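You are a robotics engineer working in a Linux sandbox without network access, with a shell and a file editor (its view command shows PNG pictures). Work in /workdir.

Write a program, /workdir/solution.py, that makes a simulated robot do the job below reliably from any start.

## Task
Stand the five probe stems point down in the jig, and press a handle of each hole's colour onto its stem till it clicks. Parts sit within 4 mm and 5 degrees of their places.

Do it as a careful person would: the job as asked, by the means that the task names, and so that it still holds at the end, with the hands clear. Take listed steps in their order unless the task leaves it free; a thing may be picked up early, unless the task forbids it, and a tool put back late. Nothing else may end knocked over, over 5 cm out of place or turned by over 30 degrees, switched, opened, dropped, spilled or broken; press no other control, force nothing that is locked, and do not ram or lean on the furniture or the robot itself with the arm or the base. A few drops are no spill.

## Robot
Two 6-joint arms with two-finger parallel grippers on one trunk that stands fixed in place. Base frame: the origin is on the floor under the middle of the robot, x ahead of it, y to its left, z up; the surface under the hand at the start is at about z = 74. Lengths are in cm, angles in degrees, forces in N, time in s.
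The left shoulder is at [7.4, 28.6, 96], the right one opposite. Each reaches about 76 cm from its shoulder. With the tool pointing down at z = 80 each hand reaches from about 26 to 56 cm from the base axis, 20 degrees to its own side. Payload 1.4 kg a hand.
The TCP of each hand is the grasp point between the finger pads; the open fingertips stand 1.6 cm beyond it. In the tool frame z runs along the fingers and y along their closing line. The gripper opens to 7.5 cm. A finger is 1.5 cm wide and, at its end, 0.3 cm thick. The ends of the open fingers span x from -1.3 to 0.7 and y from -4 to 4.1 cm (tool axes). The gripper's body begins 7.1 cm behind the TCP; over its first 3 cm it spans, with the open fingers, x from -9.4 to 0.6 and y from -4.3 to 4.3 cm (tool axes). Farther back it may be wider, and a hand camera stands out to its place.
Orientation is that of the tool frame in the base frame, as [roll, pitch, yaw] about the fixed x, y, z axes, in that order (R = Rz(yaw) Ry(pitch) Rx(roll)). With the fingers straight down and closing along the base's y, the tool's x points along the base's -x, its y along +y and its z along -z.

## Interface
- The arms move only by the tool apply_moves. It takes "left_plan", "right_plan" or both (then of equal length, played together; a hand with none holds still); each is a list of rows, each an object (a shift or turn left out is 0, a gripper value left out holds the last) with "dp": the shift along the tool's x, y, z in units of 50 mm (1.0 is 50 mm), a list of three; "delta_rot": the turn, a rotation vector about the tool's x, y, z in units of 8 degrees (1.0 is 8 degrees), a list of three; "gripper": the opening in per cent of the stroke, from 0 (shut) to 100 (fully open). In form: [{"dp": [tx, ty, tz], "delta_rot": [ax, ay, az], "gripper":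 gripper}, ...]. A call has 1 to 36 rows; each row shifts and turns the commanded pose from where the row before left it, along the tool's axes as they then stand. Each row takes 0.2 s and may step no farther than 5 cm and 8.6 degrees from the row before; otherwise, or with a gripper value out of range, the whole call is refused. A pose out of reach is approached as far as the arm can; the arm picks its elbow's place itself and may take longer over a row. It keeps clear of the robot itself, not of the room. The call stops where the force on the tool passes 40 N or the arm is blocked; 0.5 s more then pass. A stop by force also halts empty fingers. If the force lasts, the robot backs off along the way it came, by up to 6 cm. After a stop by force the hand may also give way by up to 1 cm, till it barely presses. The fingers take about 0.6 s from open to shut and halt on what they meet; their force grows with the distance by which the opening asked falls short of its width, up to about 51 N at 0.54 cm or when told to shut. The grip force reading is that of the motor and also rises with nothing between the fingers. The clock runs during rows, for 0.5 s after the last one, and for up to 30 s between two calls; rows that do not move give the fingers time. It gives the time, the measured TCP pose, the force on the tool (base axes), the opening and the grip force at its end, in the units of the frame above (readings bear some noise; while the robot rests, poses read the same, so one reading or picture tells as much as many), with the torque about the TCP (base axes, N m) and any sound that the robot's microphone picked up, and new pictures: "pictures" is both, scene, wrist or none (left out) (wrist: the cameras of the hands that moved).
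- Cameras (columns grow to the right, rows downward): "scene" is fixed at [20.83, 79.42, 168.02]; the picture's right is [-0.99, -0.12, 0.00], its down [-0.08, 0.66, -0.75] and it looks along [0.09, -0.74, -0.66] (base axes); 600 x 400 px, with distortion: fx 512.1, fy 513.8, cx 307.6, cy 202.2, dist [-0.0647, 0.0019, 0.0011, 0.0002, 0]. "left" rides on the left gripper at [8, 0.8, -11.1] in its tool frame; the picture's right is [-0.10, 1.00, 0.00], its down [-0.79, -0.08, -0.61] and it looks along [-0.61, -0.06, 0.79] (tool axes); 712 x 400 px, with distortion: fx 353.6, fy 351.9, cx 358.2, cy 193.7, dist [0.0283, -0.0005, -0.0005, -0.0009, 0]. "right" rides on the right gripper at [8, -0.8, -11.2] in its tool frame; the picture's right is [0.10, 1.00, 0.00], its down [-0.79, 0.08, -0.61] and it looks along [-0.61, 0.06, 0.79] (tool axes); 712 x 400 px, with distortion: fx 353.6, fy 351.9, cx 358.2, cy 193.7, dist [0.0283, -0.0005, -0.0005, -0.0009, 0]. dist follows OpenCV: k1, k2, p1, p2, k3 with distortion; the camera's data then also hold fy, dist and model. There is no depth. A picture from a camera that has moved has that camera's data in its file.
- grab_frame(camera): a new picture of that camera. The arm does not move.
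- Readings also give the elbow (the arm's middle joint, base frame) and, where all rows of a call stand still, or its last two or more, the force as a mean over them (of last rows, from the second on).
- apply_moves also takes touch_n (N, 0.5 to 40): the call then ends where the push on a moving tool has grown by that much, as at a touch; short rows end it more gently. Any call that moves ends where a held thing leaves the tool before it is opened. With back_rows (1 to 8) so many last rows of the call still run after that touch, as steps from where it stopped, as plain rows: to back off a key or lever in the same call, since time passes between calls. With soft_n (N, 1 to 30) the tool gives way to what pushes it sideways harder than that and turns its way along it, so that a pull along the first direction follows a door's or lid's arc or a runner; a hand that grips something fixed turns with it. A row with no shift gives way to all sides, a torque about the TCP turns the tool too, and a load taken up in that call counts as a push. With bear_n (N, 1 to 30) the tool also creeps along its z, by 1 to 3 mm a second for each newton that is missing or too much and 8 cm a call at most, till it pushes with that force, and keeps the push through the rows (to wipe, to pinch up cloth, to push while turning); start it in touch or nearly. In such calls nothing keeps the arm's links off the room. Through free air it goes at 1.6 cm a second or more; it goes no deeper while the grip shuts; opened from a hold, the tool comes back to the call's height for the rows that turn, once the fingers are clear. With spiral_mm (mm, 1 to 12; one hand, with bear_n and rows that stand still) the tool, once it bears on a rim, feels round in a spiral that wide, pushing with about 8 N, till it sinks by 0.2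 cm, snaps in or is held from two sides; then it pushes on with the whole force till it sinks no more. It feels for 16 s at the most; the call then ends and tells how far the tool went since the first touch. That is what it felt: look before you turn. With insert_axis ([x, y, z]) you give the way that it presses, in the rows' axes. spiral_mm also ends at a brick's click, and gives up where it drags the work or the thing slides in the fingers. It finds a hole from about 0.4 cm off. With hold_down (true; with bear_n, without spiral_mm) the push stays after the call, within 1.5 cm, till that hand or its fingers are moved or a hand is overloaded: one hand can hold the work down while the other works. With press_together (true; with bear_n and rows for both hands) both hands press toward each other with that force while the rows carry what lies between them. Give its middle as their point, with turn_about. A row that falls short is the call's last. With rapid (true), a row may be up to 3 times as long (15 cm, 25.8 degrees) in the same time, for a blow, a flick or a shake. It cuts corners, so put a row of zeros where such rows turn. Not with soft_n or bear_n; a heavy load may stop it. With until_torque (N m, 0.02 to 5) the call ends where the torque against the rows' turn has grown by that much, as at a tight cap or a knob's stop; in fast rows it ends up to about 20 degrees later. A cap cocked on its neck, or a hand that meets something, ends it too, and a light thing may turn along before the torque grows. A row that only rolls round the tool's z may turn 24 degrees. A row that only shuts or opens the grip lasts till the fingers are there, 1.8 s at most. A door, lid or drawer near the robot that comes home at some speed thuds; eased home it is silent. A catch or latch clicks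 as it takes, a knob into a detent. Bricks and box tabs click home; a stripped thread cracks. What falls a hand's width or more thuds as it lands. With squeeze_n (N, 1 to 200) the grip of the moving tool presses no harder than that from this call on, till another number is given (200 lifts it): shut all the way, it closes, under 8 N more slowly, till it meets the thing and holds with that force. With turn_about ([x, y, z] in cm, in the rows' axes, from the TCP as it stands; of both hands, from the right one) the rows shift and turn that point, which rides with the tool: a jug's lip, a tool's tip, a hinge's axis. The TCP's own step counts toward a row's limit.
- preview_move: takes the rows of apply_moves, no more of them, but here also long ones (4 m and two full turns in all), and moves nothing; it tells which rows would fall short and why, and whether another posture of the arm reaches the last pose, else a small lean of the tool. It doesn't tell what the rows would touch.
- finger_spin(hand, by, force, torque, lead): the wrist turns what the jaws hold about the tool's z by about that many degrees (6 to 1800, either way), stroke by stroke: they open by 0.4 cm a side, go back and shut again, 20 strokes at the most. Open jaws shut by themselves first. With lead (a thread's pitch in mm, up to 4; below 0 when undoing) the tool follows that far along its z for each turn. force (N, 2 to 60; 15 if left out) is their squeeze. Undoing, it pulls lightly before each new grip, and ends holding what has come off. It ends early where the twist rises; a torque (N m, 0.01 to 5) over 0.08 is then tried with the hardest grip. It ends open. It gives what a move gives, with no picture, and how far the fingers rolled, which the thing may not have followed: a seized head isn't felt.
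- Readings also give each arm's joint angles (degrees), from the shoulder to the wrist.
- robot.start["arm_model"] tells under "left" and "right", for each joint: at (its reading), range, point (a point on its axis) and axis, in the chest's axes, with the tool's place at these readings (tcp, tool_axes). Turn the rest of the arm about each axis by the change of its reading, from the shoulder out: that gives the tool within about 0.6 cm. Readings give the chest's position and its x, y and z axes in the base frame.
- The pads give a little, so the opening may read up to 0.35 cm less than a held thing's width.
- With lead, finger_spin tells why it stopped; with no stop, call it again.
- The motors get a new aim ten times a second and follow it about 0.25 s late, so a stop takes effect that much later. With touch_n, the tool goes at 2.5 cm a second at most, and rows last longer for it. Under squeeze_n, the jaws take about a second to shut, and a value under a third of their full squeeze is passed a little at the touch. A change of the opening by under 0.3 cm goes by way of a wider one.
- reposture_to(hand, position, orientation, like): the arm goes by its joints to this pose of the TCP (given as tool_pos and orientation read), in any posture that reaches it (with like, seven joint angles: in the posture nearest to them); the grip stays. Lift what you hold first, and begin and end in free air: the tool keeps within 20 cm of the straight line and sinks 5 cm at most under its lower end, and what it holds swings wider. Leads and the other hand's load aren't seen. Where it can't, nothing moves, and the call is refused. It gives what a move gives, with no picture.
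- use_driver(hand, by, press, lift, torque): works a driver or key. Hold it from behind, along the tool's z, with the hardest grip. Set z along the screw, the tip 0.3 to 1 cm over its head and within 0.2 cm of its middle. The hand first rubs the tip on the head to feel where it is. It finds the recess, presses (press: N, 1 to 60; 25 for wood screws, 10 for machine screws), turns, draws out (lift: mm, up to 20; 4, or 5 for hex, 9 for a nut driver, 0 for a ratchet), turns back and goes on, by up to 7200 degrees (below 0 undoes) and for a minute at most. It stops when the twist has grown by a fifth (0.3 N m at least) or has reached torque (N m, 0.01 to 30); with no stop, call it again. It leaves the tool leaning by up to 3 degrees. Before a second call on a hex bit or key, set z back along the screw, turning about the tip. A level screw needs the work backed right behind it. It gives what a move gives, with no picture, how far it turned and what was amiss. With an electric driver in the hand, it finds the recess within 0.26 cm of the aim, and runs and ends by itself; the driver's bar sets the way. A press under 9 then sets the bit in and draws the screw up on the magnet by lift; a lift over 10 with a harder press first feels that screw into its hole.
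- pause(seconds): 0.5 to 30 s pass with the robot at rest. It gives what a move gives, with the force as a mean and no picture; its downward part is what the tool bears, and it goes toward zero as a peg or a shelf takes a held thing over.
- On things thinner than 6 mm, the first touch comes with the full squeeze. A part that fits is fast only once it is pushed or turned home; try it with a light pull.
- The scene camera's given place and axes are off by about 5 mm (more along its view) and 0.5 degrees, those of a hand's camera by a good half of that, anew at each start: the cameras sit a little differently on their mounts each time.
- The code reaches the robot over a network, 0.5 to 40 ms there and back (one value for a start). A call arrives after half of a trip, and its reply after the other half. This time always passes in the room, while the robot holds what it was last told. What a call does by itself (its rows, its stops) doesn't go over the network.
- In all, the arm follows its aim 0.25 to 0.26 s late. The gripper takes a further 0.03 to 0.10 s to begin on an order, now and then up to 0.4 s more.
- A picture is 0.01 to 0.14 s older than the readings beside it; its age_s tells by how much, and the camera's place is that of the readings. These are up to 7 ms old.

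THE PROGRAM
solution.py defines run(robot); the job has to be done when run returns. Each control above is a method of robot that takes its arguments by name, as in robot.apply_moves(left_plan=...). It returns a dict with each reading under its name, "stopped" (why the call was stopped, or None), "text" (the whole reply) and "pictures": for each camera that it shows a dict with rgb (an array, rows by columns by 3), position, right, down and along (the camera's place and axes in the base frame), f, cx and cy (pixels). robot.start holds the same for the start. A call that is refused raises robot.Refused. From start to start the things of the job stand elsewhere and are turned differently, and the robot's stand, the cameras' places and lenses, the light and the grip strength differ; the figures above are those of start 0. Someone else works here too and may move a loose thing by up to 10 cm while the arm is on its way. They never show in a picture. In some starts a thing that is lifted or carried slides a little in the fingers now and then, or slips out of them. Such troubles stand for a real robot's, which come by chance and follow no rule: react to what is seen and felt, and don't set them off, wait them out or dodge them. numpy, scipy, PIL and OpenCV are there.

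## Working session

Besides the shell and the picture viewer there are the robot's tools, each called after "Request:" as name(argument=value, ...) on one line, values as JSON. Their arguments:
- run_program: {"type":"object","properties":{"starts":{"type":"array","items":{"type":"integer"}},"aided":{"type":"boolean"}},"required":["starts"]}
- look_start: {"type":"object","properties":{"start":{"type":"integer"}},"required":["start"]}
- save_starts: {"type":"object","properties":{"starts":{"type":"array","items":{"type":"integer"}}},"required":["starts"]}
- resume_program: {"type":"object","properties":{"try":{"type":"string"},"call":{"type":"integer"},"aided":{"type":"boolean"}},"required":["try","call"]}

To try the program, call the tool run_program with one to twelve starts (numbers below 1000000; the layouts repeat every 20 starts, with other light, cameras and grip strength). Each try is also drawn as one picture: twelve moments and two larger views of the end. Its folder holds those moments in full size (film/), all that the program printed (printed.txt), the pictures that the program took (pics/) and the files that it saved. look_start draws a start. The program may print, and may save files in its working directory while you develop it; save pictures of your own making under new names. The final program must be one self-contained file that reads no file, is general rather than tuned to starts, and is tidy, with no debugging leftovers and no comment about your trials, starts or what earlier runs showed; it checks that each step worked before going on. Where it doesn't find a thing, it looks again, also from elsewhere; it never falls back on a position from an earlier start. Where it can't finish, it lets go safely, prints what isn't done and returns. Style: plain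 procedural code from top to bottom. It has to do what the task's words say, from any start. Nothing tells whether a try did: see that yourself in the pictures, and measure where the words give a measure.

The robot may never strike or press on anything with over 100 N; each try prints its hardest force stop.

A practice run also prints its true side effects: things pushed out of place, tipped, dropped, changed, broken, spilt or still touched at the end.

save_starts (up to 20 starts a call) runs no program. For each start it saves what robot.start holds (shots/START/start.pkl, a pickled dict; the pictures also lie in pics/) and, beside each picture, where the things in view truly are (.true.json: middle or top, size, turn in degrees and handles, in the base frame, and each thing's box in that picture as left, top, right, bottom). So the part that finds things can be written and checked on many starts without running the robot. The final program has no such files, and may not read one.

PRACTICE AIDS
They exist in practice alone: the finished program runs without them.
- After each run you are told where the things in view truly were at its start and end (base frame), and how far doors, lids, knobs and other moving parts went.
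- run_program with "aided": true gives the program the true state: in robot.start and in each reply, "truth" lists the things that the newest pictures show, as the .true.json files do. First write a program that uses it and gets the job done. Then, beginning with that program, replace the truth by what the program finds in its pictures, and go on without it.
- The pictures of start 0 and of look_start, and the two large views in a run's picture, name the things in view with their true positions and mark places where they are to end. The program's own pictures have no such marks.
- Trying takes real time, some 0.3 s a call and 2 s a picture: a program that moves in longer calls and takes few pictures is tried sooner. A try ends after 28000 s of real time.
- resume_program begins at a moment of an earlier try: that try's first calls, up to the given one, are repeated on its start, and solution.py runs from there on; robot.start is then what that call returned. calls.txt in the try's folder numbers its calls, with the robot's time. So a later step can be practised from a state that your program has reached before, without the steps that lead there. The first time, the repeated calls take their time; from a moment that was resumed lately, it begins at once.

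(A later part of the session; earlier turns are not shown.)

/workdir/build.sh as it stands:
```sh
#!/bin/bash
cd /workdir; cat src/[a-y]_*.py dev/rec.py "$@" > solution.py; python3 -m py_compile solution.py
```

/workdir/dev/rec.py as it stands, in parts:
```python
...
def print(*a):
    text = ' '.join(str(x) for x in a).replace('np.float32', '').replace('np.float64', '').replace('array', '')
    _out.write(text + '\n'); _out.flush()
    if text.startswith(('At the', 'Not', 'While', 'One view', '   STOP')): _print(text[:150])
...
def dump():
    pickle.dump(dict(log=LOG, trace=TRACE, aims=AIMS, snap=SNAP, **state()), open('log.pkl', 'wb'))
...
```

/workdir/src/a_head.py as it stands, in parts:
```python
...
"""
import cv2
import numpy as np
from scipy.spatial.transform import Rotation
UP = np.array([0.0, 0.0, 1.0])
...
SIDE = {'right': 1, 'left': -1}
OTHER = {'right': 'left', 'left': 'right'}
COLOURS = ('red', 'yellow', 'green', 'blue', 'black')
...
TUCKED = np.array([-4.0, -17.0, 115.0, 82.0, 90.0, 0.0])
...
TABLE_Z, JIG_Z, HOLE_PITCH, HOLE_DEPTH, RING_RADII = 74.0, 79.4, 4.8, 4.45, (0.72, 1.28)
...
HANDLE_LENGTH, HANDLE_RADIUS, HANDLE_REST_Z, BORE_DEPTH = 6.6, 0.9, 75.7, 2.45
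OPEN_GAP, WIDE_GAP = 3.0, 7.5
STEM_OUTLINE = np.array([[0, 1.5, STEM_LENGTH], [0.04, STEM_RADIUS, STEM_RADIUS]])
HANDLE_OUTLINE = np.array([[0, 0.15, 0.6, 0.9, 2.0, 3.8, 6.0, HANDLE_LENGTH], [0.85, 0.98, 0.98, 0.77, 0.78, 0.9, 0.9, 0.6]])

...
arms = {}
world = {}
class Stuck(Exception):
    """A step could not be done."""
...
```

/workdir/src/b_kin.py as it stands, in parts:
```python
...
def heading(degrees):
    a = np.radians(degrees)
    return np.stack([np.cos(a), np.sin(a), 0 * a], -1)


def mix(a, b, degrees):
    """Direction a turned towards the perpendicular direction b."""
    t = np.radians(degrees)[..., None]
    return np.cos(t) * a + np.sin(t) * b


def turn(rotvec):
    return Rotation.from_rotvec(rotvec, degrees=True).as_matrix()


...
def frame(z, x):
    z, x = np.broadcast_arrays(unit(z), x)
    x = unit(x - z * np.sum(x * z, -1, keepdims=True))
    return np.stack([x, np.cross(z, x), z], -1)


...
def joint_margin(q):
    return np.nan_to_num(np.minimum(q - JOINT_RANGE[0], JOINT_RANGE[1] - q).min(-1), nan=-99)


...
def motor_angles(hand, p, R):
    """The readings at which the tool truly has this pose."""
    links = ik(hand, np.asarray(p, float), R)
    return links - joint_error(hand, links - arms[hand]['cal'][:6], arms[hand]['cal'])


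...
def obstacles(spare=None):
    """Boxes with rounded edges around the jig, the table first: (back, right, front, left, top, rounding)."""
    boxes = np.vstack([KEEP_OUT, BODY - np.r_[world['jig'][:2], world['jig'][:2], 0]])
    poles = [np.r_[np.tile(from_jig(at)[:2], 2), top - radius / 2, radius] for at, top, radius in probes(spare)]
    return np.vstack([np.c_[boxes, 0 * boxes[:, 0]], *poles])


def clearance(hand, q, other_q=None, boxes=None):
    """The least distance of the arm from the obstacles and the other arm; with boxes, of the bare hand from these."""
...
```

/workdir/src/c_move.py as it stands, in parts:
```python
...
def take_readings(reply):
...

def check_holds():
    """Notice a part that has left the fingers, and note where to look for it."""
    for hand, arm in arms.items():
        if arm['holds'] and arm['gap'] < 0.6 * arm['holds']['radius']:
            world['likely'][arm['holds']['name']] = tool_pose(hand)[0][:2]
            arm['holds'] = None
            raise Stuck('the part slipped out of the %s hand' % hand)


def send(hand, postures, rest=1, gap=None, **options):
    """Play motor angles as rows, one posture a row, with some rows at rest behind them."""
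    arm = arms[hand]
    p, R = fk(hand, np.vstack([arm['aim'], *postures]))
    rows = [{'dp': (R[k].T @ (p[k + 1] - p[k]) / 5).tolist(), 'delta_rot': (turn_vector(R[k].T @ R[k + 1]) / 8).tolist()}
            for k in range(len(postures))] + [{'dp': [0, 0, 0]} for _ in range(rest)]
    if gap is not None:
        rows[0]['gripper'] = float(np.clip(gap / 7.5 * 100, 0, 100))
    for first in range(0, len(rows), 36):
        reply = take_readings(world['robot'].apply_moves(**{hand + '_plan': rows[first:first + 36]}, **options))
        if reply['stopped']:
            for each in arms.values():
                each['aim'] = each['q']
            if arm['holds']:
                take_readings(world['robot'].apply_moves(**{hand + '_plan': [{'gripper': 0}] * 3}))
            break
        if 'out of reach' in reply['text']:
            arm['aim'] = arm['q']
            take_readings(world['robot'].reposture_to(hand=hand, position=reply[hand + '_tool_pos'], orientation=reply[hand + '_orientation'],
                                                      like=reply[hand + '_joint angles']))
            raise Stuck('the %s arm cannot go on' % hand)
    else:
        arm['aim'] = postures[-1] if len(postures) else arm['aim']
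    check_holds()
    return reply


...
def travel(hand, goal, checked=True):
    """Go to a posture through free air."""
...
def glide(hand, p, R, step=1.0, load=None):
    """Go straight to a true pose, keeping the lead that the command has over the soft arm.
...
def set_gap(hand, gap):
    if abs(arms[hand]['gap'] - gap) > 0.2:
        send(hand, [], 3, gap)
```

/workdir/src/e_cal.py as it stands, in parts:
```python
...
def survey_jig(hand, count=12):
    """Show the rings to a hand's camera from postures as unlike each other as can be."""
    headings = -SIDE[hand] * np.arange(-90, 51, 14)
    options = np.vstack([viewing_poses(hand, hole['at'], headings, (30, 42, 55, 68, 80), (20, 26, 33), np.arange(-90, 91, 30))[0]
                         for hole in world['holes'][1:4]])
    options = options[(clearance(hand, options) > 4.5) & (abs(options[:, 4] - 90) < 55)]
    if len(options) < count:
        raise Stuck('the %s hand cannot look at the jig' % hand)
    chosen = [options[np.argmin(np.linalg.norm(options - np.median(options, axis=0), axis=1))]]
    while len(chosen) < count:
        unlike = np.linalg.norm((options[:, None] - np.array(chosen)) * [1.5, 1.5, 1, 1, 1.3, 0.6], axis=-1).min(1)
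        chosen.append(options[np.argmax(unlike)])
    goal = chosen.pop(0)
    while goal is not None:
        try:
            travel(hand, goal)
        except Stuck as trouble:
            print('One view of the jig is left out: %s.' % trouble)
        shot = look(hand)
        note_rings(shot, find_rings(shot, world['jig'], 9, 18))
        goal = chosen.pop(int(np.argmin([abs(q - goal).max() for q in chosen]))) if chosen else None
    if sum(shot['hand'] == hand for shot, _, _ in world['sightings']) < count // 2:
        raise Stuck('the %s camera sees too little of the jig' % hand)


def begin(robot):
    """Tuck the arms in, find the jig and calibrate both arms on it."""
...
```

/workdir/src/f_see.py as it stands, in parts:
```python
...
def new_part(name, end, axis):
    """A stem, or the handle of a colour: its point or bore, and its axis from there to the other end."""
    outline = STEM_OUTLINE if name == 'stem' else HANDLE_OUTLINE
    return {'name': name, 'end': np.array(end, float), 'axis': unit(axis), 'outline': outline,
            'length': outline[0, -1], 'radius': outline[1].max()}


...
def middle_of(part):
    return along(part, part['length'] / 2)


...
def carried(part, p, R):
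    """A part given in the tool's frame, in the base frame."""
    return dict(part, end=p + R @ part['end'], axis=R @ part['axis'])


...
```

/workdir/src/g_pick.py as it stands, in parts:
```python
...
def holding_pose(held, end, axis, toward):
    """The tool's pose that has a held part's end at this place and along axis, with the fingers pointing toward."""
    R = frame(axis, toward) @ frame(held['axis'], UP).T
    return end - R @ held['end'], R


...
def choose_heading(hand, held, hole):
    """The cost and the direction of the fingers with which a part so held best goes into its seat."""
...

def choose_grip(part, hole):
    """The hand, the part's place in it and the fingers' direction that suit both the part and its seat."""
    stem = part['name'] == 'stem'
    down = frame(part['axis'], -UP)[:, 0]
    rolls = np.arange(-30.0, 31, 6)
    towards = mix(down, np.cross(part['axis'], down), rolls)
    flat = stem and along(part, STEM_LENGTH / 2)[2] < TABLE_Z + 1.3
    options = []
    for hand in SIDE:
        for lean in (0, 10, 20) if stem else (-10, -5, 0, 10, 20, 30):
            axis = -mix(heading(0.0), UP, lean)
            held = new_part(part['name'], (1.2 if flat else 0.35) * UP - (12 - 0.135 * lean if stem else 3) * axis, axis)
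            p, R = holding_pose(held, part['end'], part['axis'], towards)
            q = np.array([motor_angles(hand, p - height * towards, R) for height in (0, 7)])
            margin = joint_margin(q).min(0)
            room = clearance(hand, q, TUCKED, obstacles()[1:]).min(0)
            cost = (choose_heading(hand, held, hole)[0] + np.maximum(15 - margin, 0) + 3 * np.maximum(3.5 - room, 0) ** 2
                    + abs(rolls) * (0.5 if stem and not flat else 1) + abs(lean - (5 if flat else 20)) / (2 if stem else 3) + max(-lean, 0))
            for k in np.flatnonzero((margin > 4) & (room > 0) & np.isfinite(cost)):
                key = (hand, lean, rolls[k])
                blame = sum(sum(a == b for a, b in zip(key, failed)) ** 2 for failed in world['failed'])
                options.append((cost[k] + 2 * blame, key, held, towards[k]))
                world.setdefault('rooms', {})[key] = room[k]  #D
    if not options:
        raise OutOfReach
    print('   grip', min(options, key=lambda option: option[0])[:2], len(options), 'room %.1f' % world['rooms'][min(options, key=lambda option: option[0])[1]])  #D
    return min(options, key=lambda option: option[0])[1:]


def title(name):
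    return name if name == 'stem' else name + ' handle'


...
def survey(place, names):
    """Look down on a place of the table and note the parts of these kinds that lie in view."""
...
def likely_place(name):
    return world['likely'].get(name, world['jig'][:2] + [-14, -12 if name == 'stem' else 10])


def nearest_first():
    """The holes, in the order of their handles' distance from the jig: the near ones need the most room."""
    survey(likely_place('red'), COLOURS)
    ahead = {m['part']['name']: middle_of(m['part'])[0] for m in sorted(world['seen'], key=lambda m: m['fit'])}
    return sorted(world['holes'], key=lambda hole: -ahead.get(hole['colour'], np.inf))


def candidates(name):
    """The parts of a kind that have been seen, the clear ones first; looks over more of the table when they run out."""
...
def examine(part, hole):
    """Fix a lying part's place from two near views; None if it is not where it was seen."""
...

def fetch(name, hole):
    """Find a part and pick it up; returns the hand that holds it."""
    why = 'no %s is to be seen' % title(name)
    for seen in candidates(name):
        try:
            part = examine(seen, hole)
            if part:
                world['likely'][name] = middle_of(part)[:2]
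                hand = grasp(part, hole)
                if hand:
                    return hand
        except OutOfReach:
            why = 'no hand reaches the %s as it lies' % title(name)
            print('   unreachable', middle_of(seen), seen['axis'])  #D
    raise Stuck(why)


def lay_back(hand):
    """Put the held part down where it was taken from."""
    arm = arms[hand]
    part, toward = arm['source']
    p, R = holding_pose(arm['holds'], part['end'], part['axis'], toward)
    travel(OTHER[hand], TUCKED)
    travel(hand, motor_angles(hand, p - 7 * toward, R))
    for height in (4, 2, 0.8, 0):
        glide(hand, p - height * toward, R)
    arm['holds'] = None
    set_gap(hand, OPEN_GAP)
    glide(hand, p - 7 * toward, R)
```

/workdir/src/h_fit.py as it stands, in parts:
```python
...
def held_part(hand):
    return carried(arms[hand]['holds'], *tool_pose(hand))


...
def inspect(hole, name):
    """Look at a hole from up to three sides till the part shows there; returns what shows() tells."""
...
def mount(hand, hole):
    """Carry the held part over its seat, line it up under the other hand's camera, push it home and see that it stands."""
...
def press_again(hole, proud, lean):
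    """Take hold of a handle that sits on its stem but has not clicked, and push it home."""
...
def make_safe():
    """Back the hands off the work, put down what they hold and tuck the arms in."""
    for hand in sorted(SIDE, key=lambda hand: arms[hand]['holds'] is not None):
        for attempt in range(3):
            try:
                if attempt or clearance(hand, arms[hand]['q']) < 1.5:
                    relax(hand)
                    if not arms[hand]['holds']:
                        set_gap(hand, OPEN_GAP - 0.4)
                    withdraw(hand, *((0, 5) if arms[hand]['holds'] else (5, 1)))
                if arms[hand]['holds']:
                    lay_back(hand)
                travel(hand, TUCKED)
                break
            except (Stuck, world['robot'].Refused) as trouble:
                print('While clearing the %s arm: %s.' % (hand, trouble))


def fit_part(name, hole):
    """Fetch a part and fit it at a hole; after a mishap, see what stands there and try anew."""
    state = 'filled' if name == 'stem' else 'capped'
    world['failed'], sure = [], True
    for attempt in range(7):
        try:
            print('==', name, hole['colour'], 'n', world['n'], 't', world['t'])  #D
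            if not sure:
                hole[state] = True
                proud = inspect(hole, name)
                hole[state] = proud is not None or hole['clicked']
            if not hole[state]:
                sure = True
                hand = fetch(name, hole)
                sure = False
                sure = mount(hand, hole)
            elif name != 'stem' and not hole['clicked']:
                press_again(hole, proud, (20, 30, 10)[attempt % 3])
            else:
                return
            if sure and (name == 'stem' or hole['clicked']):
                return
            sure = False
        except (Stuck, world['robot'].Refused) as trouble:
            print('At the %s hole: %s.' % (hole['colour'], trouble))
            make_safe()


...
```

View /workdir/v/a.png

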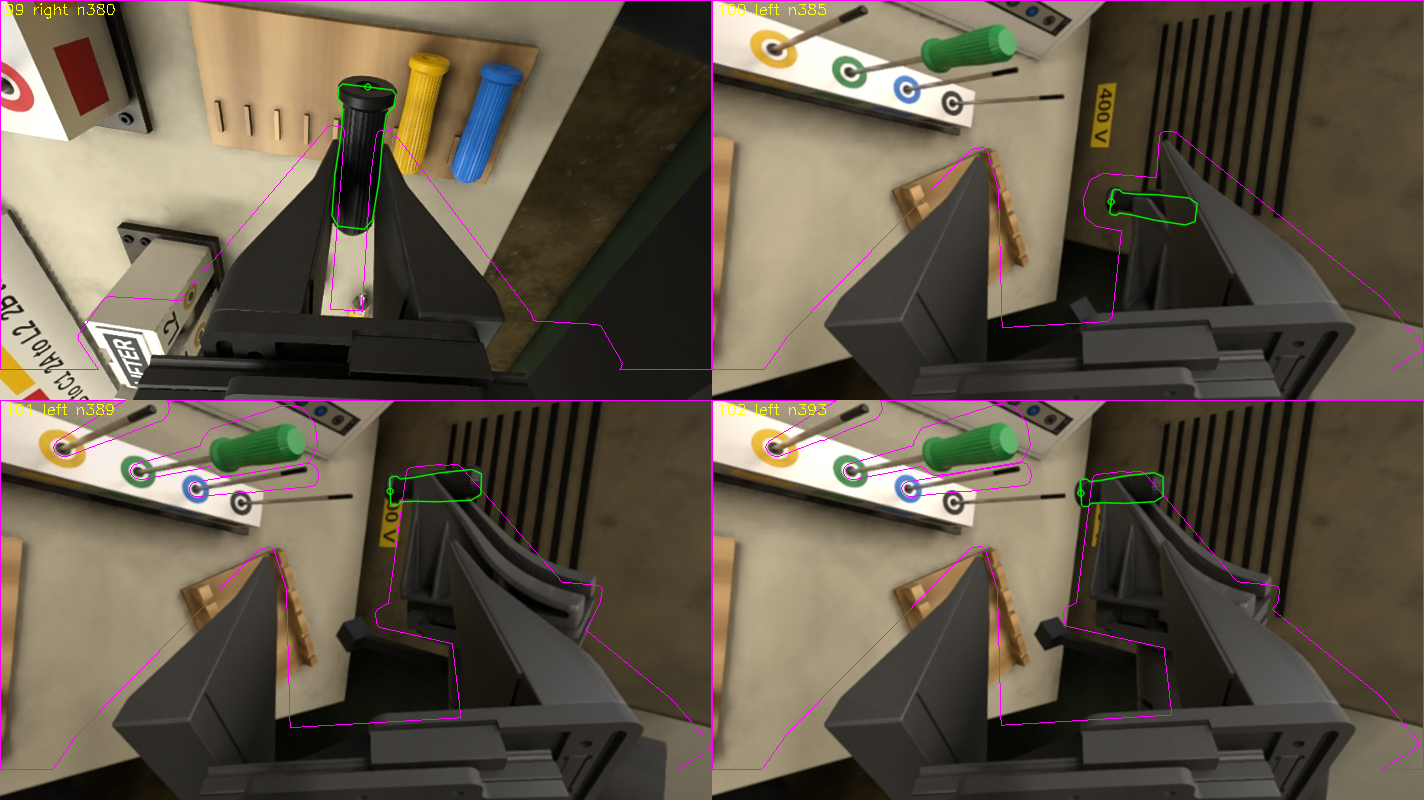

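```bash
cd /workdir && cp -r src src_v4 && python3 - <<'E'
import re
def sub(f,a,b,n=1):
    s=open('src/'+f).read(); assert s.count(a)>=1,(f,a); 
    if n==1: assert s.count(a)==1,(f,a,s.count(a))
    open('src/'+f,'w').write(s.replace(a,b))

# one door to the robot
sub('c_move.py','''def check_holds():''','''def order(control, **arguments):
    """Call one of the robot's controls and take the readings that it gives."""
    try:
        return take_readings(getattr(world['robot'], control)(**arguments))
    except world['robot'].Refused as refusal:
        raise Stuck('%s was refused (%s)' % (control, refusal))


def check_holds():''')
sub('c_move.py','''take_readings(world['robot'].apply_moves(**{hand + '_plan': rows[first:first + 36]}, **options))''','''order('apply_moves', **{hand + '_plan': rows[first:first + 36]})''')
sub('c_move.py','''def send(hand, postures, rest=1, gap=None, **options):''','''def send(hand, postures, rest=1, gap=None):''')
sub('c_move.py','''take_readings(world['robot'].apply_moves(**{hand + '_plan': [{'gripper': 0}] * 3}))''','''order('apply_moves', **{hand + '_plan': [{'gripper': 0}] * 3})''')
sub('c_move.py','''            take_readings(world['robot'].reposture_to(hand=hand, position=reply[hand + '_tool_pos'], orientation=reply[hand + '_orientation'],
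                                                      like=reply[hand + '_joint angles']))
''','''            order('reposture_to', hand=hand, position=reply[hand + '_tool_pos'], orientation=reply[hand + '_orientation'],
                  like=reply[hand + '_joint angles'])
''')
sub('c_move.py','''    arm = arms[hand]
    if max(abs(arm['aim'] - goal).max()''','''    arm = arms[hand]
    if joint_margin(goal) < 0:
        raise Stuck('a pose is out of reach of the %s arm' % hand)
    if max(abs(arm['aim'] - goal).max()''')

s=open('src/g_pick.py').read()
a=s.index('def choose_grip'); b=s.index('def title')
s=s[:a]+'''def grips(part, hole):
    """Ways to take a lying part, as (cost, (hand, lean, roll), the part's place in the hand, the fingers' direction).

    A grip that cannot go on to the seat costs a detour: it only serves to turn the part round.
    """
    stem = part['name'] == 'stem'
    down = frame(part['axis'], -UP)[:, 0]
    rolls = np.arange(-30.0, 31, 6)
    towards = mix(down, np.cross(part['axis'], down), rolls)
    flat = stem and middle_of(part)[2] < TABLE_Z + 1.3
    options = []
    for hand, way, lean in product(SIDE, (1, -1), (0, 10, 20) if stem else (-10, -5, 0, 10, 20, 30)):
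        axis = -way * mix(heading(0.0), UP, lean)
        held = new_part(part['name'], (1.2 if flat else 0.35) * UP - (12 - 0.135 * lean if stem else 3) * axis, axis)
        p, R = holding_pose(held, part['end'], part['axis'], towards)
        q = np.array([motor_angles(hand, p - height * towards, R) for height in (0, 7)])
        margin = joint_margin(q).min(0)
        room = clearance(hand, q, TUCKED, obstacles()[1:]).min(0)
        cost = (min(choose_heading(hand, held, hole)[0], DETOUR) + np.maximum(15 - margin, 0) + 3 * np.maximum(3.5 - room, 0) ** 2
                + abs(rolls) * (8 if flat else 0.5 if stem else 1) + abs(lean - (5 if flat else 20)) / (2 if stem else 3) + max(-lean, 0))
        for k in np.flatnonzero((margin > 4) & (room > 0)):
            key = (hand, way * lean, rolls[k])
            blame = sum(sum(a == b for a, b in zip(key, failed)) ** 2 for failed in world['failed'])
            shallower = 0 if stem else 0.025 * abs(rolls[k])
            options.append((cost[k] + 2 * blame, key, dict(held, end=held['end'] + shallower * UP), towards[k]))
            world.setdefault('rooms', {})[key] = room[k]  #D
    return sorted(options, key=lambda option: option[0])


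def choose_grip(part, hole):
    options = grips(part, hole)
    if not options:
        raise OutOfReach
    print('   grip', options[0][:2], len(options), 'room %.1f' % world['rooms'][options[0][1]])  #D
    return options[0][1:]


'''+s[b:]
a=s.index('def fetch')
s=s[:a]+'''def lay_back(hand):
    """Put the held part down where it was taken from."""
    arm = arms[hand]
    part, toward = arm['source']
    p, R = holding_pose(arm['holds'], part['end'], part['axis'], toward)
    travel(OTHER[hand], TUCKED)
    travel(hand, motor_angles(hand, p - 7 * toward, R))
    for height in (4, 2, 0.8, 0):
        glide(hand, p - height * toward, R)
    arm['holds'] = None
    world['seen'].append({'part': part, 'fit': 1, 'share': 1})
    set_gap(hand, OPEN_GAP)
    glide(hand, p - 7 * toward, R)


def turn_round(hand, hole):
    """Lay the held part down again, turned so that it can be taken in a better way."""
    arm = arms[hand]
    part, toward = arm['source']
    least = DETOUR
    for angle in np.arange(-90.0, 91, 15):
        spin = turn(angle * UP)
        turned = carried(dict(part, end=part['end'] - middle_of(part)), middle_of(part), spin)
        p, R = holding_pose(arm['holds'], turned['end'], turned['axis'], spin @ toward)
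        q = motor_angles(hand, p - np.outer((0, 4.5, 7), spin @ toward), R)
        if joint_margin(q).min() > 4 and clearance(hand, q[1]) > 0:
            for cost, *_ in grips(turned, hole)[:1]:
                if cost + abs(angle) / 3 < least:
                    least, arm['source'] = cost + abs(angle) / 3, (turned, spin @ toward)
    print('   TURN', part['axis'], arm['source'][0]['axis'], least)  #D
    lay_back(hand)


def fetch(name, hole):
    """Find a part and pick it up so that it can go to its seat; returns the hand that holds it."""
    why = 'no %s is to be seen' % title(name)
    for seen in candidates(name):
        try:
            part = examine(seen, hole)
            if part:
                world['likely'][name] = middle_of(part)[:2]
                hand = grasp(part, hole)
                if hand and np.isfinite(choose_heading(hand, arms[hand]['holds'], hole)[0]):
                    return hand
                if hand:
                    turn_round(hand, hole)
        except OutOfReach:
            why = 'no hand reaches the %s as it lies' % title(name)
            print('   unreachable', middle_of(seen), seen['axis'])  #D
    raise Stuck(why)
'''
open('src/g_pick.py','w').write(s)
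sub('g_pick.py','''    survey(likely_place('red'), COLOURS)
''','''    try:
        survey(likely_place('handle'), COLOURS)
    except Stuck as trouble:
        print('While looking for the handles: %s.' % trouble)
''')
sub('a_head.py','import cv2\n','from itertools import product\n\nimport cv2\n')
sub('a_head.py','OPEN_GAP, WIDE_GAP = 3.0, 7.5\n','OPEN_GAP, WIDE_GAP = 3.0, 7.5\nDETOUR = 150\n')
sub('h_fit.py',"except (Stuck, world['robot'].Refused) as trouble:","except Stuck as trouble:",2)
s=open('src/h_fit.py').read()
a=s.index('def fit_part')
s=s[:a]+'''def fit_part(name, hole, sure):
    """Fetch a part and fit it at a hole; where it is not sure what stands there, look first."""
    state = 'filled' if name == 'stem' else 'capped'
    world['failed'] = []
    for attempt in range(6):
        try:
            print('==', name, hole['colour'], 'n', world['n'], 't', world['t'])  #D
            if not sure:
                hole[state] = True
                proud = inspect(hole, name)
                hole[state] = proud is not None or hole['clicked']
            if not hole[state]:
                sure = True
                hand = fetch(name, hole)
                sure = False
                sure = mount(hand, hole)
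            elif name != 'stem' and not hole['clicked']:
                press_again(hole, proud, (20, 30, 10)[attempt % 3])
            else:
                return
            if sure and (name == 'stem' or hole['clicked']):
                return
            sure = False
        except Stuck as trouble:
            print('At the %s hole: %s.' % (hole['colour'], trouble))
            make_safe()


def run(robot):
    try:
        begin(robot)
    except Stuck as trouble:
        print('Nothing is done: %s.' % trouble)
        return
    for first_round in (True, False):
        for hole in world['holes']:
            if not hole['capped']:
                fit_part('stem', hole, first_round)
        for hole in nearest_first():
            if hole['filled'] and not hole['clicked']:
                fit_part(hole['colour'], hole, first_round)
        make_safe()
        if all(hole['clicked'] for hole in world['holes']):
            print('All five probes stand in the jig, and each handle has clicked.')
            return
    for hole in world['holes']:
        if not hole['clicked']:
            lack = 'a click of its handle' if hole['capped'] else 'its handle' if hole['filled'] else 'its stem and handle'
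            print('Not done: the %s hole lacks %s.' % (hole['colour'], lack))
'''
open('src/h_fit.py','w').write(s)
E
cat > dev/full.py <<'E'

job = run
def run(robot):
    try:
        job(robot)
    finally:
        dump()
E
cat > dev/inject.py <<'E'

RNG = None; DROPPED = set()
_send2 = send
def send(hand, postures, rest=1, gap=None):
    left = world.get('drop')
    if arms[hand]['holds'] and left is not None and len(postures):
        if left < len(postures):
            world['drop'] = None
            _send2(hand, postures[:left + 1], 0)
            part = held_part(hand)
            print('   INJECT drop', part['name'], middle_of(part), part['axis'], 'n', world['n'])
            order('apply_moves', **{hand + '_plan': [{'gripper': 18 if part['name'] == 'stem' else 36}] * 4 + [{'gripper': 0}] * 4})
            check_holds()
            return _send2(hand, postures[left + 1:], rest)
        world['drop'] -= len(postures)
    return _send2(hand, postures, rest, gap)
_grasp = grasp
def grasp(part, hole):
    key = (part['name'], hole['colour'])
    world['drop'] = None
    if key not in DROPPED:
        DROPPED.add(key)
        if RNG.uniform() < SHARE: world['drop'] = int(RNG.integers(*ROWS))
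    return _grasp(part, hole)
job = run
def run(robot):
    global RNG
    RNG = np.random.default_rng(int(abs(sum(robot.start['left_tool_pos']) * 1000 + robot.start['pictures']['scene']['rgb'].sum())) % 100000)
    try:
        job(robot)
    finally:
        dump()
E
echo 'SHARE, ROWS = 0.6, (4, 9)' > dev/low.py; echo 'SHARE, ROWS = 0.3, (9, 34)' > dev/high.py
./build.sh dev/low.py dev/inject.py && cd dev && time python3 t15.py 0 | cut -c1-230
```

```text
0 [ 47.9  -10.05] ste r20/+0 r3.5 | ste r20/+0 r7.1 | ste r20/+0 r10.4 | ste r20/+0 r5.8 | ste r20/-6 r3.6 | bla r10/+0 r6.5 | blu r20/+0 r3.7 | gre r0/-12 r2.1 [-8.5  16.45] | yel r10/+0 r7.3 | red r0/+0 r3.5
1 [ 47.9  -10.05] ste r20/+0 r4.9 | ste r20/+0 r8.4 | ste r20/+0 r7.9 | ste r20/+0 r4.5 | ste r20/-6 r1.7 | bla l20/+0 r1.9 | blu l30/+0 r7.3 | gre l0/+0 r1.5 [-7.5  13.75] | yel l30/+0 r4.7 | red r-5/+0 r2.0
2 [52.9  -5.05] ste r20/+0 r8.6 | ste r20/+0 r12.2 | ste r20/+0 r9.4 | ste r20/+0 r5.8 | ste r20/-6 r3.6 | bla r10/+0 r7.6 | blu r10/+0 r10.4 | gre r10/-12 r2.9 [-8.4   2.65] | yel r10/+0 r11.0 | red r0/+0 r3.9
3 [ 52.9  -10.05] ste r20/+0 r8.7 | ste r20/+0 r12.3 | ste r20/+0 r9.9 | ste r20/+0 r6.5 | ste r20/-6 r3.4 | bla r0/+0 r6.5 | blu r10/+0 r8.1 | gre r0/-18 r2.6 [-9.1  14.15] | yel r10/+0 r8.0 | red r0/+0 r3.0
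4 [52.9  -5.05] ste r20/+0 r11.2 | ste r20/+0 r10.5 | ste r20/+0 r6.7 | ste r20/-6 r3.9 | ste r20/-18 r2.7 | bla l20/+0 r2.6 | blu l20/+0 r9.6 | gre l0/+0 r0.5 [-7.3  13.55] | yel l20/+0 r6.2 | red l0/+0 r3.4
5 [47.9  -0.05] ste r20/+0 r6.0 | ste r20/+0 r9.6 | ste r20/+0 r7.5 | ste r20/+0 r3.4 | ste r20/-12 r2.4 | bla l20/+0 r5.1 | blu l30/+0 r7.0 | gre l20/+0 r0.8 [-7.5   7.55] | yel l20/+0 r7.5 | red l20/+0 r3.8
6 [ 52.9  -10.05] ste r20/+0 r9.7 | ste r20/+0 r12.8 | ste r20/+0 r9.3 | ste r20/+0 r5.0 | ste r20/-6 r2.7 | bla r10/+0 r7.5 | blu r20/+0 r7.9 | gre r0/-6 r2.7 [-9.2  11.85] | yel r10/+0 r10.9 | red r0/+0 r4.8
7 [52.9  -5.05] ste r20/+0 r8.6 | ste r20/+0 r12.2 | ste r20/+0 r9.2 | ste r20/+0 r5.6 | ste r20/-6 r3.5 | bla l20/+0 r2.8 | blu l20/+0 r10.1 | gre l0/-24 r3.6 [-7.7   2.75] | yel l20/+0 r6.5 | red l0/-6 r6.4
8 [52.9   4.95] ste r20/-6 r8.2 | ste r10/+0 r11.2 | ste r20/-12 r9.0 | ste r20/-18 r6.2 | ste r20/-24 r2.7 | bla l20/+0 r4.0 | blu l20/+0 r10.0 | gre l-5/+0 r1.0 [-8.7  15.05] | yel l20/+0 r7.0 | red l0/-6 r6.6
9 [52.9  -5.05] ste r20/+0 r9.9 | ste r20/+0 r12.5 | ste r20/+0 r9.1 | ste r20/+0 r4.9 | ste r20/-6 r2.6 | bla l10/+0 r4.2 | blu l20/+0 r6.7 | gre l0/-12 r3.3 [-7.5   9.65] | yel l20/+0 r3.6 | red l20/+0 r2.5
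10 [52.9  -9.95] ste r20/+0 r9.7 | ste r20/+0 r12.5 | ste r20/+0 r7.9 | ste r20/+0 r4.5 | ste r20/-12 r3.3 | bla r10/+0 r7.6 | blu r10/+0 r10.8 | gre r0/-6 r2.5 [-8.2   6.25] | yel r10/+0 r9.7 | red l20/+0 r3.2
11 [52.9   4.95] ste r20/+0 r9.7 | ste r20/+0 r11.4 | ste r20/+0 r8.1 | ste r20/+0 r4.6 | ste r20/-6 r1.6 | bla l20/+0 r4.1 | blu l20/+0 r10.3 | gre l20/-6 r1.3 [-6.9   9.35] | yel l20/+0 r7.1 | red l10/+0 r1.9
12 [47.9  -5.05] ste r20/+0 r3.0 | ste r20/+0 r6.6 | ste r20/+0 r10.1 | ste r20/+0 r6.8 | ste r20/+0 r3.1 | bla l10/+0 r4.7 | blu l20/+0 r7.4 | gre l20/+0 r1.1 [-8.8  10.15] | yel l20/+0 r4.3 | red l10/+0 r3.1
13 [52.9  -0.05] ste r20/+0 r11.3 | ste r20/+0 r10.8 | ste r20/+0 r7.3 | ste r20/+0 r2.9 | ste r20/-12 r2.2 | bla l20/+0 r3.0 | blu l20/+0 r8.7 | gre l20/+0 r1.9 [-8.7   9.95] | yel l20/+0 r5.8 | red l10/+0 r3.8
14 [47.9  -0.05] ste r20/+0 r2.7 | ste r20/+0 r6.0 | ste r20/+0 r9.2 | ste r20/+0 r6.5 | ste r20/+0 r3.2 | bla l30/+0 r4.8 | blu l30/+0 r5.0 | gre l10/+0 r1.4 [-8.9  10.15] | yel l30/+0 r7.7 | red l20/+0 r2.6
15 [47.9  -5.05] ste r20/+0 r4.8 | ste r20/+0 r8.4 | ste r20/+0 r8.7 | ste r20/+0 r4.7 | ste r20/-6 r2.6 | bla r10/+0 r3.9 | blu r20/+0 r2.8 | gre r0/-12 r1.3 [-8.5  16.25] | yel r10/+0 r5.6 | red r0/-6 r3.3
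16 [52.9  -5.05] ste r20/+0 r11.2 | ste r20/+0 r11.3 | ste r20/+0 r7.8 | ste r20/+0 r4.4 | ste r20/-12 r2.4 | bla l10/+0 r4.7 | blu l20/+0 r7.4 | gre l0/-12 r3.2 [-7.4   9.55] | yel l20/+0 r4.2 | red l20/+0 r2.6
17 [ 52.9  -15.05] ste r20/+0 r9.7 | ste r20/+0 r11.3 | ste r20/+0 r7.9 | ste r20/+0 r4.6 | ste r20/-6 r1.6 | bla r0/+0 r3.5 | blu r10/+0 r9.6 | gre r0/-6 r1.6 [-7.1  13.05] | yel r10/+0 r6.1 | red r-5/+0 r2.5
18 [52.9   4.95] ste r20/+0 r12.7 | ste r20/+0 r9.8 | ste r20/-6 r7.0 | ste r20/-6 r3.6 | ste r20/-18 r1.3 | bla l20/+0 r6.7 | blu r-5/+0 r3.4 | gre l10/+0 r1.7 [-7.4  10.25] | yel l30/+0 r9.1 | red l20/+0 r3.3
19 [ 52.9  -14.95] ste r20/+0 r9.9 | ste r20/+0 r11.5 | ste r20/+0 r7.4 | ste r20/+0 r4.1 | ste r20/-6 r1.9 | bla r10/+0 r6.0 | blu r20/+0 r10.3 | gre r0/+0 r2.5 [-8.3  11.45] | yel r20/+0 r9.0 | red r10/+0 r2.8
real	1m0.771s
user	0m52.682s
sys	0m6.795s
```

Request:
run_program(starts=[0,1,4,8,11,17], aided=true)

```text
start 0: the program ran to its end; ended at 1011 s after 616 calls; force stops 0; side effects: none; picture: runs/028_start0/film.png
truly, at the start (base frame, cm): probe stem middle [23.5, -21.4, 76.6], turned 90.0 degrees; probe stem middle [27.1, -21.6, 76.6], turned 90.0 degrees; probe stem middle [30.7, -21.8, 76.6], turned 90.0 degrees; probe stem middle [34.3, -21.4, 76.6], turned 90.0 degrees; probe stem middle [37.9, -21.6, 76.6], turned 90.0 degrees; red handle middle [36.0, 5.2, 75.7], turned 102.0 degrees; yellow handle middle [29.2, 2.9, 75.7], turned 102.0 degrees; green handle middle [39.4, 6.4, 75.7], turned 102.0 degrees; blue handle middle [25.8, 1.8, 75.7], turned 102.0 degrees; black handle middle [32.6, 4.1, 75.7], turned 102.0 degrees; handle board middle [32.6, 4.1, 74.5], turned -71.0 degrees; red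 hose plug middle [25.2, 14.9, 74.7], turned 90.0 degrees; blue hose plug middle [33.8, 14.9, 74.7], turned 90.0 degrees; stem rest middle [30.7, -21.6, 75.4], turned -90.0 degrees; yellow hose plug middle [29.5, 18.9, 74.7], turned 90.0 degrees; green hose plug middle [38.1, 18.9, 74.7], turned 90.0 degrees
truly, at the end (base frame, cm): probe stem middle [48.0, -14.9, 84.9], turned -169.0 degrees; probe stem middle [47.9, -0.4, 84.9], turned -168.0 degrees; probe stem middle [47.8, -19.6, 84.9], turned -150.0 degrees; probe stem middle [47.9, -9.9, 84.9], turned -167.0 degrees; probe stem middle [47.9, -5.2, 84.9], turned -130.0 degrees; red handle middle [47.7, -0.4, 95.7], turned -159.0 degrees; yellow handle middle [47.7, -5.0, 95.7], turned -171.0 degrees; green handle middle [47.7, -9.8, 95.7], turned -147.0 degrees; blue handle middle [47.9, -15.1, 95.7], turned 151.0 degrees; black handle middle [47.6, -19.6, 95.7], turned -82.0 degrees; stem rest middle [30.3, -21.7, 75.4], turned -91.0 degrees; yellow hose plug middle [29.5, 18.9, 74.7], turned 90.0 degrees; blue hose plug middle [33.8, 14.9, 74.7], turned 90.0 degrees; green hose plug middle [38.1, 18.9, 74.7], turned 90.0 degrees; handle board middle [33.4, 4.0, 74.5], turned -71.0 degrees
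At the black hole: the part slipped out of the right hand.
At the green hole: the part slipped out of the right hand.
At the yellow hole: the part slipped out of the right hand.
At the black hole: the part slipped out of the right hand.
At the yellow hole: the part slipped out of the right hand.
At the blue hole: the part slipped out of the right hand.

start 1: the program ran to its end; ended at 909 s after 565 calls; force stops 0; side effects: none; picture: runs/028_start1/film.png
truly, at the start (base frame, cm): probe stem middle [27.8, -26.6, 76.6], turned 107.0 degrees; probe stem middle [31.3, -25.8, 76.6], turned 107.0 degrees; probe stem middle [34.8, -24.9, 76.6], turned 107.0 degrees; probe stem middle [38.2, -23.4, 76.6], turned 107.0 degrees; probe stem middle [41.6, -22.5, 76.6], turned 107.0 degrees; red handle middle [36.8, 4.2, 75.7], turned 76.0 degrees; yellow handle middle [29.7, 5.2, 75.7], turned 76.0 degrees; green handle middle [40.4, 3.7, 75.7], turned 76.0 degrees; blue handle middle [26.1, 5.7, 75.7], turned 76.0 degrees; black handle middle [33.2, 4.7, 75.7], turned 76.0 degrees; stem rest middle [34.8, -24.7, 75.4], turned -73.0 degrees; handle board middle [33.2, 4.7, 74.5], turned -98.0 degrees; red hose plug middle [25.2, 14.9, 74.7], turned 90.0 degrees; blue hose plug middle [33.8, 14.9, 74.7], turned 90.0 degrees; yellow hose plug middle [29.5, 18.9, 74.7], turned 90.0 degrees; green hose plug middle [38.1, 18.9, 74.7], turned 90.0 degrees
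truly, at the end (base frame, cm): probe stem middle [47.9, -14.9, 84.9], turned -169.0 degrees; probe stem middle [47.9, -19.7, 84.9], turned -160.0 degrees; probe stem middle [47.9, -5.2, 84.9], turned -75.0 degrees; probe stem middle [47.9, -10.0, 84.9], turned -164.0 degrees; probe stem middle [47.9, -0.4, 84.9], turned -169.0 degrees; red handle middle [47.7, -0.4, 95.7], turned -162.0 degrees; yellow handle middle [47.8, -5.2, 95.7], turned -170.0 degrees; green handle middle [47.7, -10.0, 95.7], turned -162.0 degrees; blue handle middle [47.7, -15.0, 95.7], turned 176.0 degrees; black handle middle [47.7, -19.7, 95.7], turned -143.0 degrees; yellow hose plug middle [29.5, 18.9, 74.7], turned 90.0 degrees; stem rest middle [34.6, -24.7, 75.4], turned -72.0 degrees; red hose plug middle [25.2, 14.9, 74.7], turned 90.0 degrees; blue hose plug middle [33.8, 14.9, 74.7], turned 90.0 degrees; green hose plug middle [38.1, 18.9, 74.7], turned 90.0 degrees; handle board middle [33.6, 4.7, 74.5], turned -97.0 degrees
At the green hole: the part slipped out of the right hand.
At the red hole: the part slipped out of the right hand.
At the green hole: the part slipped out of the right hand.
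At the red hole: the part slipped out of the right hand.

start 4: the program ran to its end; ended at 1038 s after 636 calls; force stops 0; side effects: none; picture: runs/028_start4/film.png
truly, at the start (base frame, cm): probe stem middle [30.8, -16.7, 76.6], turned 83.0 degrees; probe stem middle [34.4, -17.3, 76.6], turned 83.0 degrees; probe stem middle [37.9, -17.9, 76.6], turned 83.0 degrees; probe stem middle [41.6, -17.9, 76.6], turned 83.0 degrees; probe stem middle [45.1, -18.6, 76.6], turned 83.0 degrees; red handle middle [42.0, 8.7, 75.7], turned 81.0 degrees; yellow handle middle [34.8, 9.1, 75.7], turned 81.0 degrees; green handle middle [45.6, 8.5, 75.7], turned 81.0 degrees; blue handle middle [31.2, 9.3, 75.7], turned 81.0 degrees; black handle middle [38.4, 8.9, 75.7], turned 81.0 degrees; stem rest middle [38.0, -17.7, 75.4], turned -97.0 degrees; handle board middle [38.4, 8.9, 74.5], turned -93.0 degrees; red hose plug middle [30.2, 19.9, 74.7], turned 90.0 degrees; blue hose plug middle [38.8, 19.9, 74.7], turned 90.0 degrees; yellow hose plug middle [34.5, 23.9, 74.7], turned 90.0 degrees; green hose plug middle [43.1, 23.9, 74.7], turned 90.0 degrees
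truly, at the end (base frame, cm): probe stem middle [52.9, -14.7, 84.9], turned -159.0 degrees; probe stem middle [53.1, -9.8, 84.9], turned -150.0 degrees; probe stem middle [53.1, -0.1, 84.9], turned -150.0 degrees; probe stem middle [53.1, -5.1, 84.9], turned -167.0 degrees; probe stem middle [53.1, 4.5, 84.9], turned -153.0 degrees; red handle middle [53.1, 4.3, 95.7], turned 169.0 degrees; yellow handle middle [53.1, 0.1, 95.7], turned -139.0 degrees; green handle middle [53.2, -5.2, 95.7], turned 164.0 degrees; blue handle middle [53.3, -9.7, 95.7], turned 178.0 degrees; black handle middle [52.7, -14.8, 95.7], turned 164.0 degrees; red hose plug middle [30.2, 19.9, 74.7], turned 90.0 degrees; yellow hose plug middle [34.5, 23.9, 74.7], turned 90.0 degrees; blue hose plug middle [38.8, 19.9, 74.7], turned 90.0 degrees; stem rest middle [37.6, -17.7, 75.4], turned -96.0 degrees; green hose plug middle [43.1, 23.9, 74.7], turned 90.0 degrees; handle board middle [39.5, 8.4, 74.5], turned -91.0 degrees
At the blue hole: the part slipped out of the right hand.
At the yellow hole: the part slipped out of the right hand.
At the red hole: the part slipped out of the right hand.
At the black hole: the part slipped out of the left hand.
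At the red hole: the part slipped out of the right hand.
At the yellow hole: the part slipped out of the left hand.
At the blue hole: the part slipped out of the right hand.

start 8: the program ran to its end; ended at 965 s after 594 calls; force stops 0; side effects: none; picture: runs/028_start8/film.png
truly, at the start (base frame, cm): probe stem middle [31.3, -0.9, 76.6], turned 90.0 degrees; probe stem middle [34.9, -1.2, 76.6], turned 90.0 degrees; probe stem middle [38.5, -1.4, 76.6], turned 90.0 degrees; probe stem middle [42.1, -1.0, 76.6], turned 90.0 degrees; probe stem middle [45.7, -1.2, 76.6], turned 90.0 degrees; red handle middle [40.6, 20.1, 75.7], turned 81.0 degrees; yellow handle middle [33.5, 20.4, 75.7], turned 81.0 degrees; green handle middle [44.2, 20.0, 75.7], turned 81.0 degrees; blue handle middle [29.9, 20.5, 75.7], turned 81.0 degrees; black handle middle [37.0, 20.2, 75.7], turned 81.0 degrees; handle board middle [37.0, 20.2, 74.5], turned -92.0 degrees; red hose plug middle [30.2, 29.9, 74.7], turned 90.0 degrees; blue hose plug middle [38.8, 29.9, 74.7], turned 90.0 degrees; stem rest middle [38.5, -1.2, 75.4], turned -90.0 degrees; yellow hose plug middle [34.5, 33.9, 74.7], turned 90.0 degrees; green hose plug middle [43.1, 33.9, 74.7], turned 90.0 degrees
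truly, at the end (base frame, cm): probe stem middle [52.9, -4.7, 84.9], turned -157.0 degrees; probe stem middle [52.9, 0.3, 84.9], turned -161.0 degrees; probe stem middle [52.9, 4.9, 84.9], turned -159.0 degrees; probe stem middle [53.0, 9.7, 84.9], turned -157.0 degrees; probe stem middle [53.0, 14.4, 84.9], turned -147.0 degrees; red handle middle [52.9, 14.2, 95.7], turned -151.0 degrees; yellow handle middle [52.9, 9.5, 95.7], turned 171.0 degrees; green handle middle [52.7, 4.9, 95.7], turned 178.0 degrees; blue handle middle [52.7, 0.4, 95.7], turned 165.0 degrees; black handle middle [52.7, -4.7, 95.7], turned 176.0 degrees; red hose plug middle [30.2, 29.9, 74.7], turned 90.0 degrees; blue hose plug middle [38.8, 29.9, 74.7], turned 90.0 degrees; handle board middle [37.9, 19.3, 74.5], turned -87.0 degrees; green hose plug middle [43.1, 33.9, 74.7], turned 90.0 degrees; stem rest middle [38.1, -1.3, 75.4], turned -90.0 degrees
At the green hole: the part slipped out of the right hand.
At the red hole: the part slipped out of the right hand.
At the red hole: the part slipped out of the left hand.
At the black hole: the part slipped out of the left hand.

start 11: the program ran to its end; ended at 979 s after 615 calls; force stops 0; side effects: none; picture: runs/028_start11/film.png
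truly, at the start (base frame, cm): probe stem middle [34.2, -16.1, 76.6], turned 118.0 degrees; probe stem middle [37.5, -14.6, 76.6], turned 118.0 degrees; probe stem middle [40.7, -13.1, 76.6], turned 118.0 degrees; probe stem middle [43.7, -11.0, 76.6], turned 118.0 degrees; probe stem middle [47.0, -9.5, 76.6], turned 118.0 degrees; red handle middle [42.4, 14.3, 75.7], turned 83.0 degrees; yellow handle middle [35.2, 14.5, 75.7], turned 83.0 degrees; green handle middle [46.0, 14.3, 75.7], turned 83.0 degrees; blue handle middle [31.6, 14.5, 75.7], turned 83.0 degrees; black handle middle [38.8, 14.4, 75.7], turned 83.0 degrees; yellow hose plug middle [34.5, 33.9, 74.7], turned 90.0 degrees; red hose plug middle [30.2, 29.9, 74.7], turned 90.0 degrees; blue hose plug middle [38.8, 29.9, 74.7], turned 90.0 degrees; green hose plug middle [43.1, 33.9, 74.7], turned 90.0 degrees; handle board middle [38.8, 14.4, 74.5], turned -91.0 degrees
truly, at the end (base frame, cm): probe stem middle [53.0, -4.5, 84.9], turned -155.0 degrees; probe stem middle [52.9, 0.1, 84.9], turned -170.0 degrees; probe stem middle [53.0, 4.9, 84.9], turned -165.0 degrees; probe stem middle [53.0, 14.5, 84.9], turned -168.0 degrees; probe stem middle [53.2, 9.8, 84.9], turned -150.0 degrees; red handle middle [53.0, 14.4, 95.7], turned 166.0 degrees; yellow handle middle [53.4, 9.8, 95.7], turned 19.0 degrees; green handle middle [53.0, 4.7, 95.7], turned -142.0 degrees; blue handle middle [52.8, -0.1, 95.7], turned 178.0 degrees; black handle middle [52.9, -4.4, 95.7], turned 168.0 degrees; red hose plug middle [30.2, 29.9, 74.7], turned 90.0 degrees; yellow hose plug middle [34.5, 33.9, 74.7], turned 90.0 degrees; blue hose plug middle [38.8, 29.9, 74.7], turned 90.0 degrees; green hose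 plug middle [43.1, 33.9, 74.7], turned 90.0 degrees; handle board middle [39.5, 13.4, 74.5], turned -86.0 degrees; stem rest middle [40.2, -13.2, 75.4], turned -62.0 degrees
At the black hole: the part slipped out of the right hand.
At the yellow hole: the part slipped out of the right hand.
At the green hole: the part slipped out of the left hand.
At the red hole: the part slipped out of the left hand.
At the black hole: the part slipped out of the left hand.
At the yellow hole: the part slipped out of the left hand.

start 17: the program ran to its end; ended at 928 s after 568 calls; force stops 0; side effects: none; picture: runs/028_start17/film.png
truly, at the start (base frame, cm): probe stem middle [33.3, -33.1, 76.6], turned 112.0 degrees; probe stem middle [36.7, -31.9, 76.6], turned 112.0 degrees; probe stem middle [40.1, -30.8, 76.6], turned 112.0 degrees; probe stem middle [43.3, -29.1, 76.6], turned 112.0 degrees; probe stem middle [46.7, -27.9, 76.6], turned 112.0 degrees; red handle middle [42.2, -1.7, 75.7], turned 80.0 degrees; yellow handle middle [35.0, -1.2, 75.7], turned 80.0 degrees; green handle middle [45.8, -2.0, 75.7], turned 80.0 degrees; blue handle middle [31.4, -1.0, 75.7], turned 80.0 degrees; black handle middle [38.6, -1.5, 75.7], turned 80.0 degrees; stem rest middle [40.0, -30.6, 75.4], turned -68.0 degrees; yellow hose plug middle [34.5, 13.9, 74.7], turned 90.0 degrees; green hose plug middle [43.1, 13.9, 74.7], turned 90.0 degrees; red hose plug middle [30.2, 9.9, 74.7], turned 90.0 degrees; blue hose plug middle [38.8, 9.9, 74.7], turned 90.0 degrees
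truly, at the end (base frame, cm): probe stem middle [53.1, -24.7, 84.9], turned -151.0 degrees; probe stem middle [52.9, -5.3, 84.9], turned -132.0 degrees; probe stem middle [53.0, -10.3, 84.9], turned -167.0 degrees; probe stem middle [53.0, -14.9, 84.9], turned -167.0 degrees; probe stem middle [52.8, -19.8, 84.9], turned -150.0 degrees; red handle middle [52.8, -5.2, 95.7], turned -156.0 degrees; yellow handle middle [53.0, -10.5, 95.7], turned -172.0 degrees; green handle middle [53.0, -14.7, 95.7], turned -113.0 degrees; blue handle middle [52.6, -19.8, 95.7], turned -177.0 degrees; black handle middle [53.1, -24.8, 95.7], turned -151.0 degrees; stem rest middle [39.6, -30.7, 75.4], turned -68.0 degrees; red hose plug middle [30.2, 9.9, 74.7], turned 90.0 degrees; blue hose plug middle [38.8, 9.9, 74.7], turned 90.0 degrees; green hose plug middle [43.1, 13.9, 74.7], turned 90.0 degrees; handle board middle [39.6, -1.8, 74.5], turned -91.0 degrees
At the black hole: the part slipped out of the right hand.
At the blue hole: the part slipped out of the right hand.
At the green hole: the part slipped out of the right hand.
At the red hole: the part slipped out of the right hand.
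At the black hole: the part slipped out of the right hand.
```

```bash
cd /workdir && for r in runs/028_*; do echo $r; grep -E "PUSHED|At the|AGAIN|STOP|Not|unreach|One view|While|TURN" $r/log.txt | grep -vE "slipped|nudge \[0. 0. 0.\] deep (2.* True|[34].*False)" | cut -c1-140; done; ./build.sh dev/high.py dev/inject.py
```

```text
runs/028_start0
runs/028_start1
runs/028_start11
runs/028_start17
runs/028_start4
runs/028_start8
   PUSHED blue nudge [0. 0. 0.] deep -0.01 False
```

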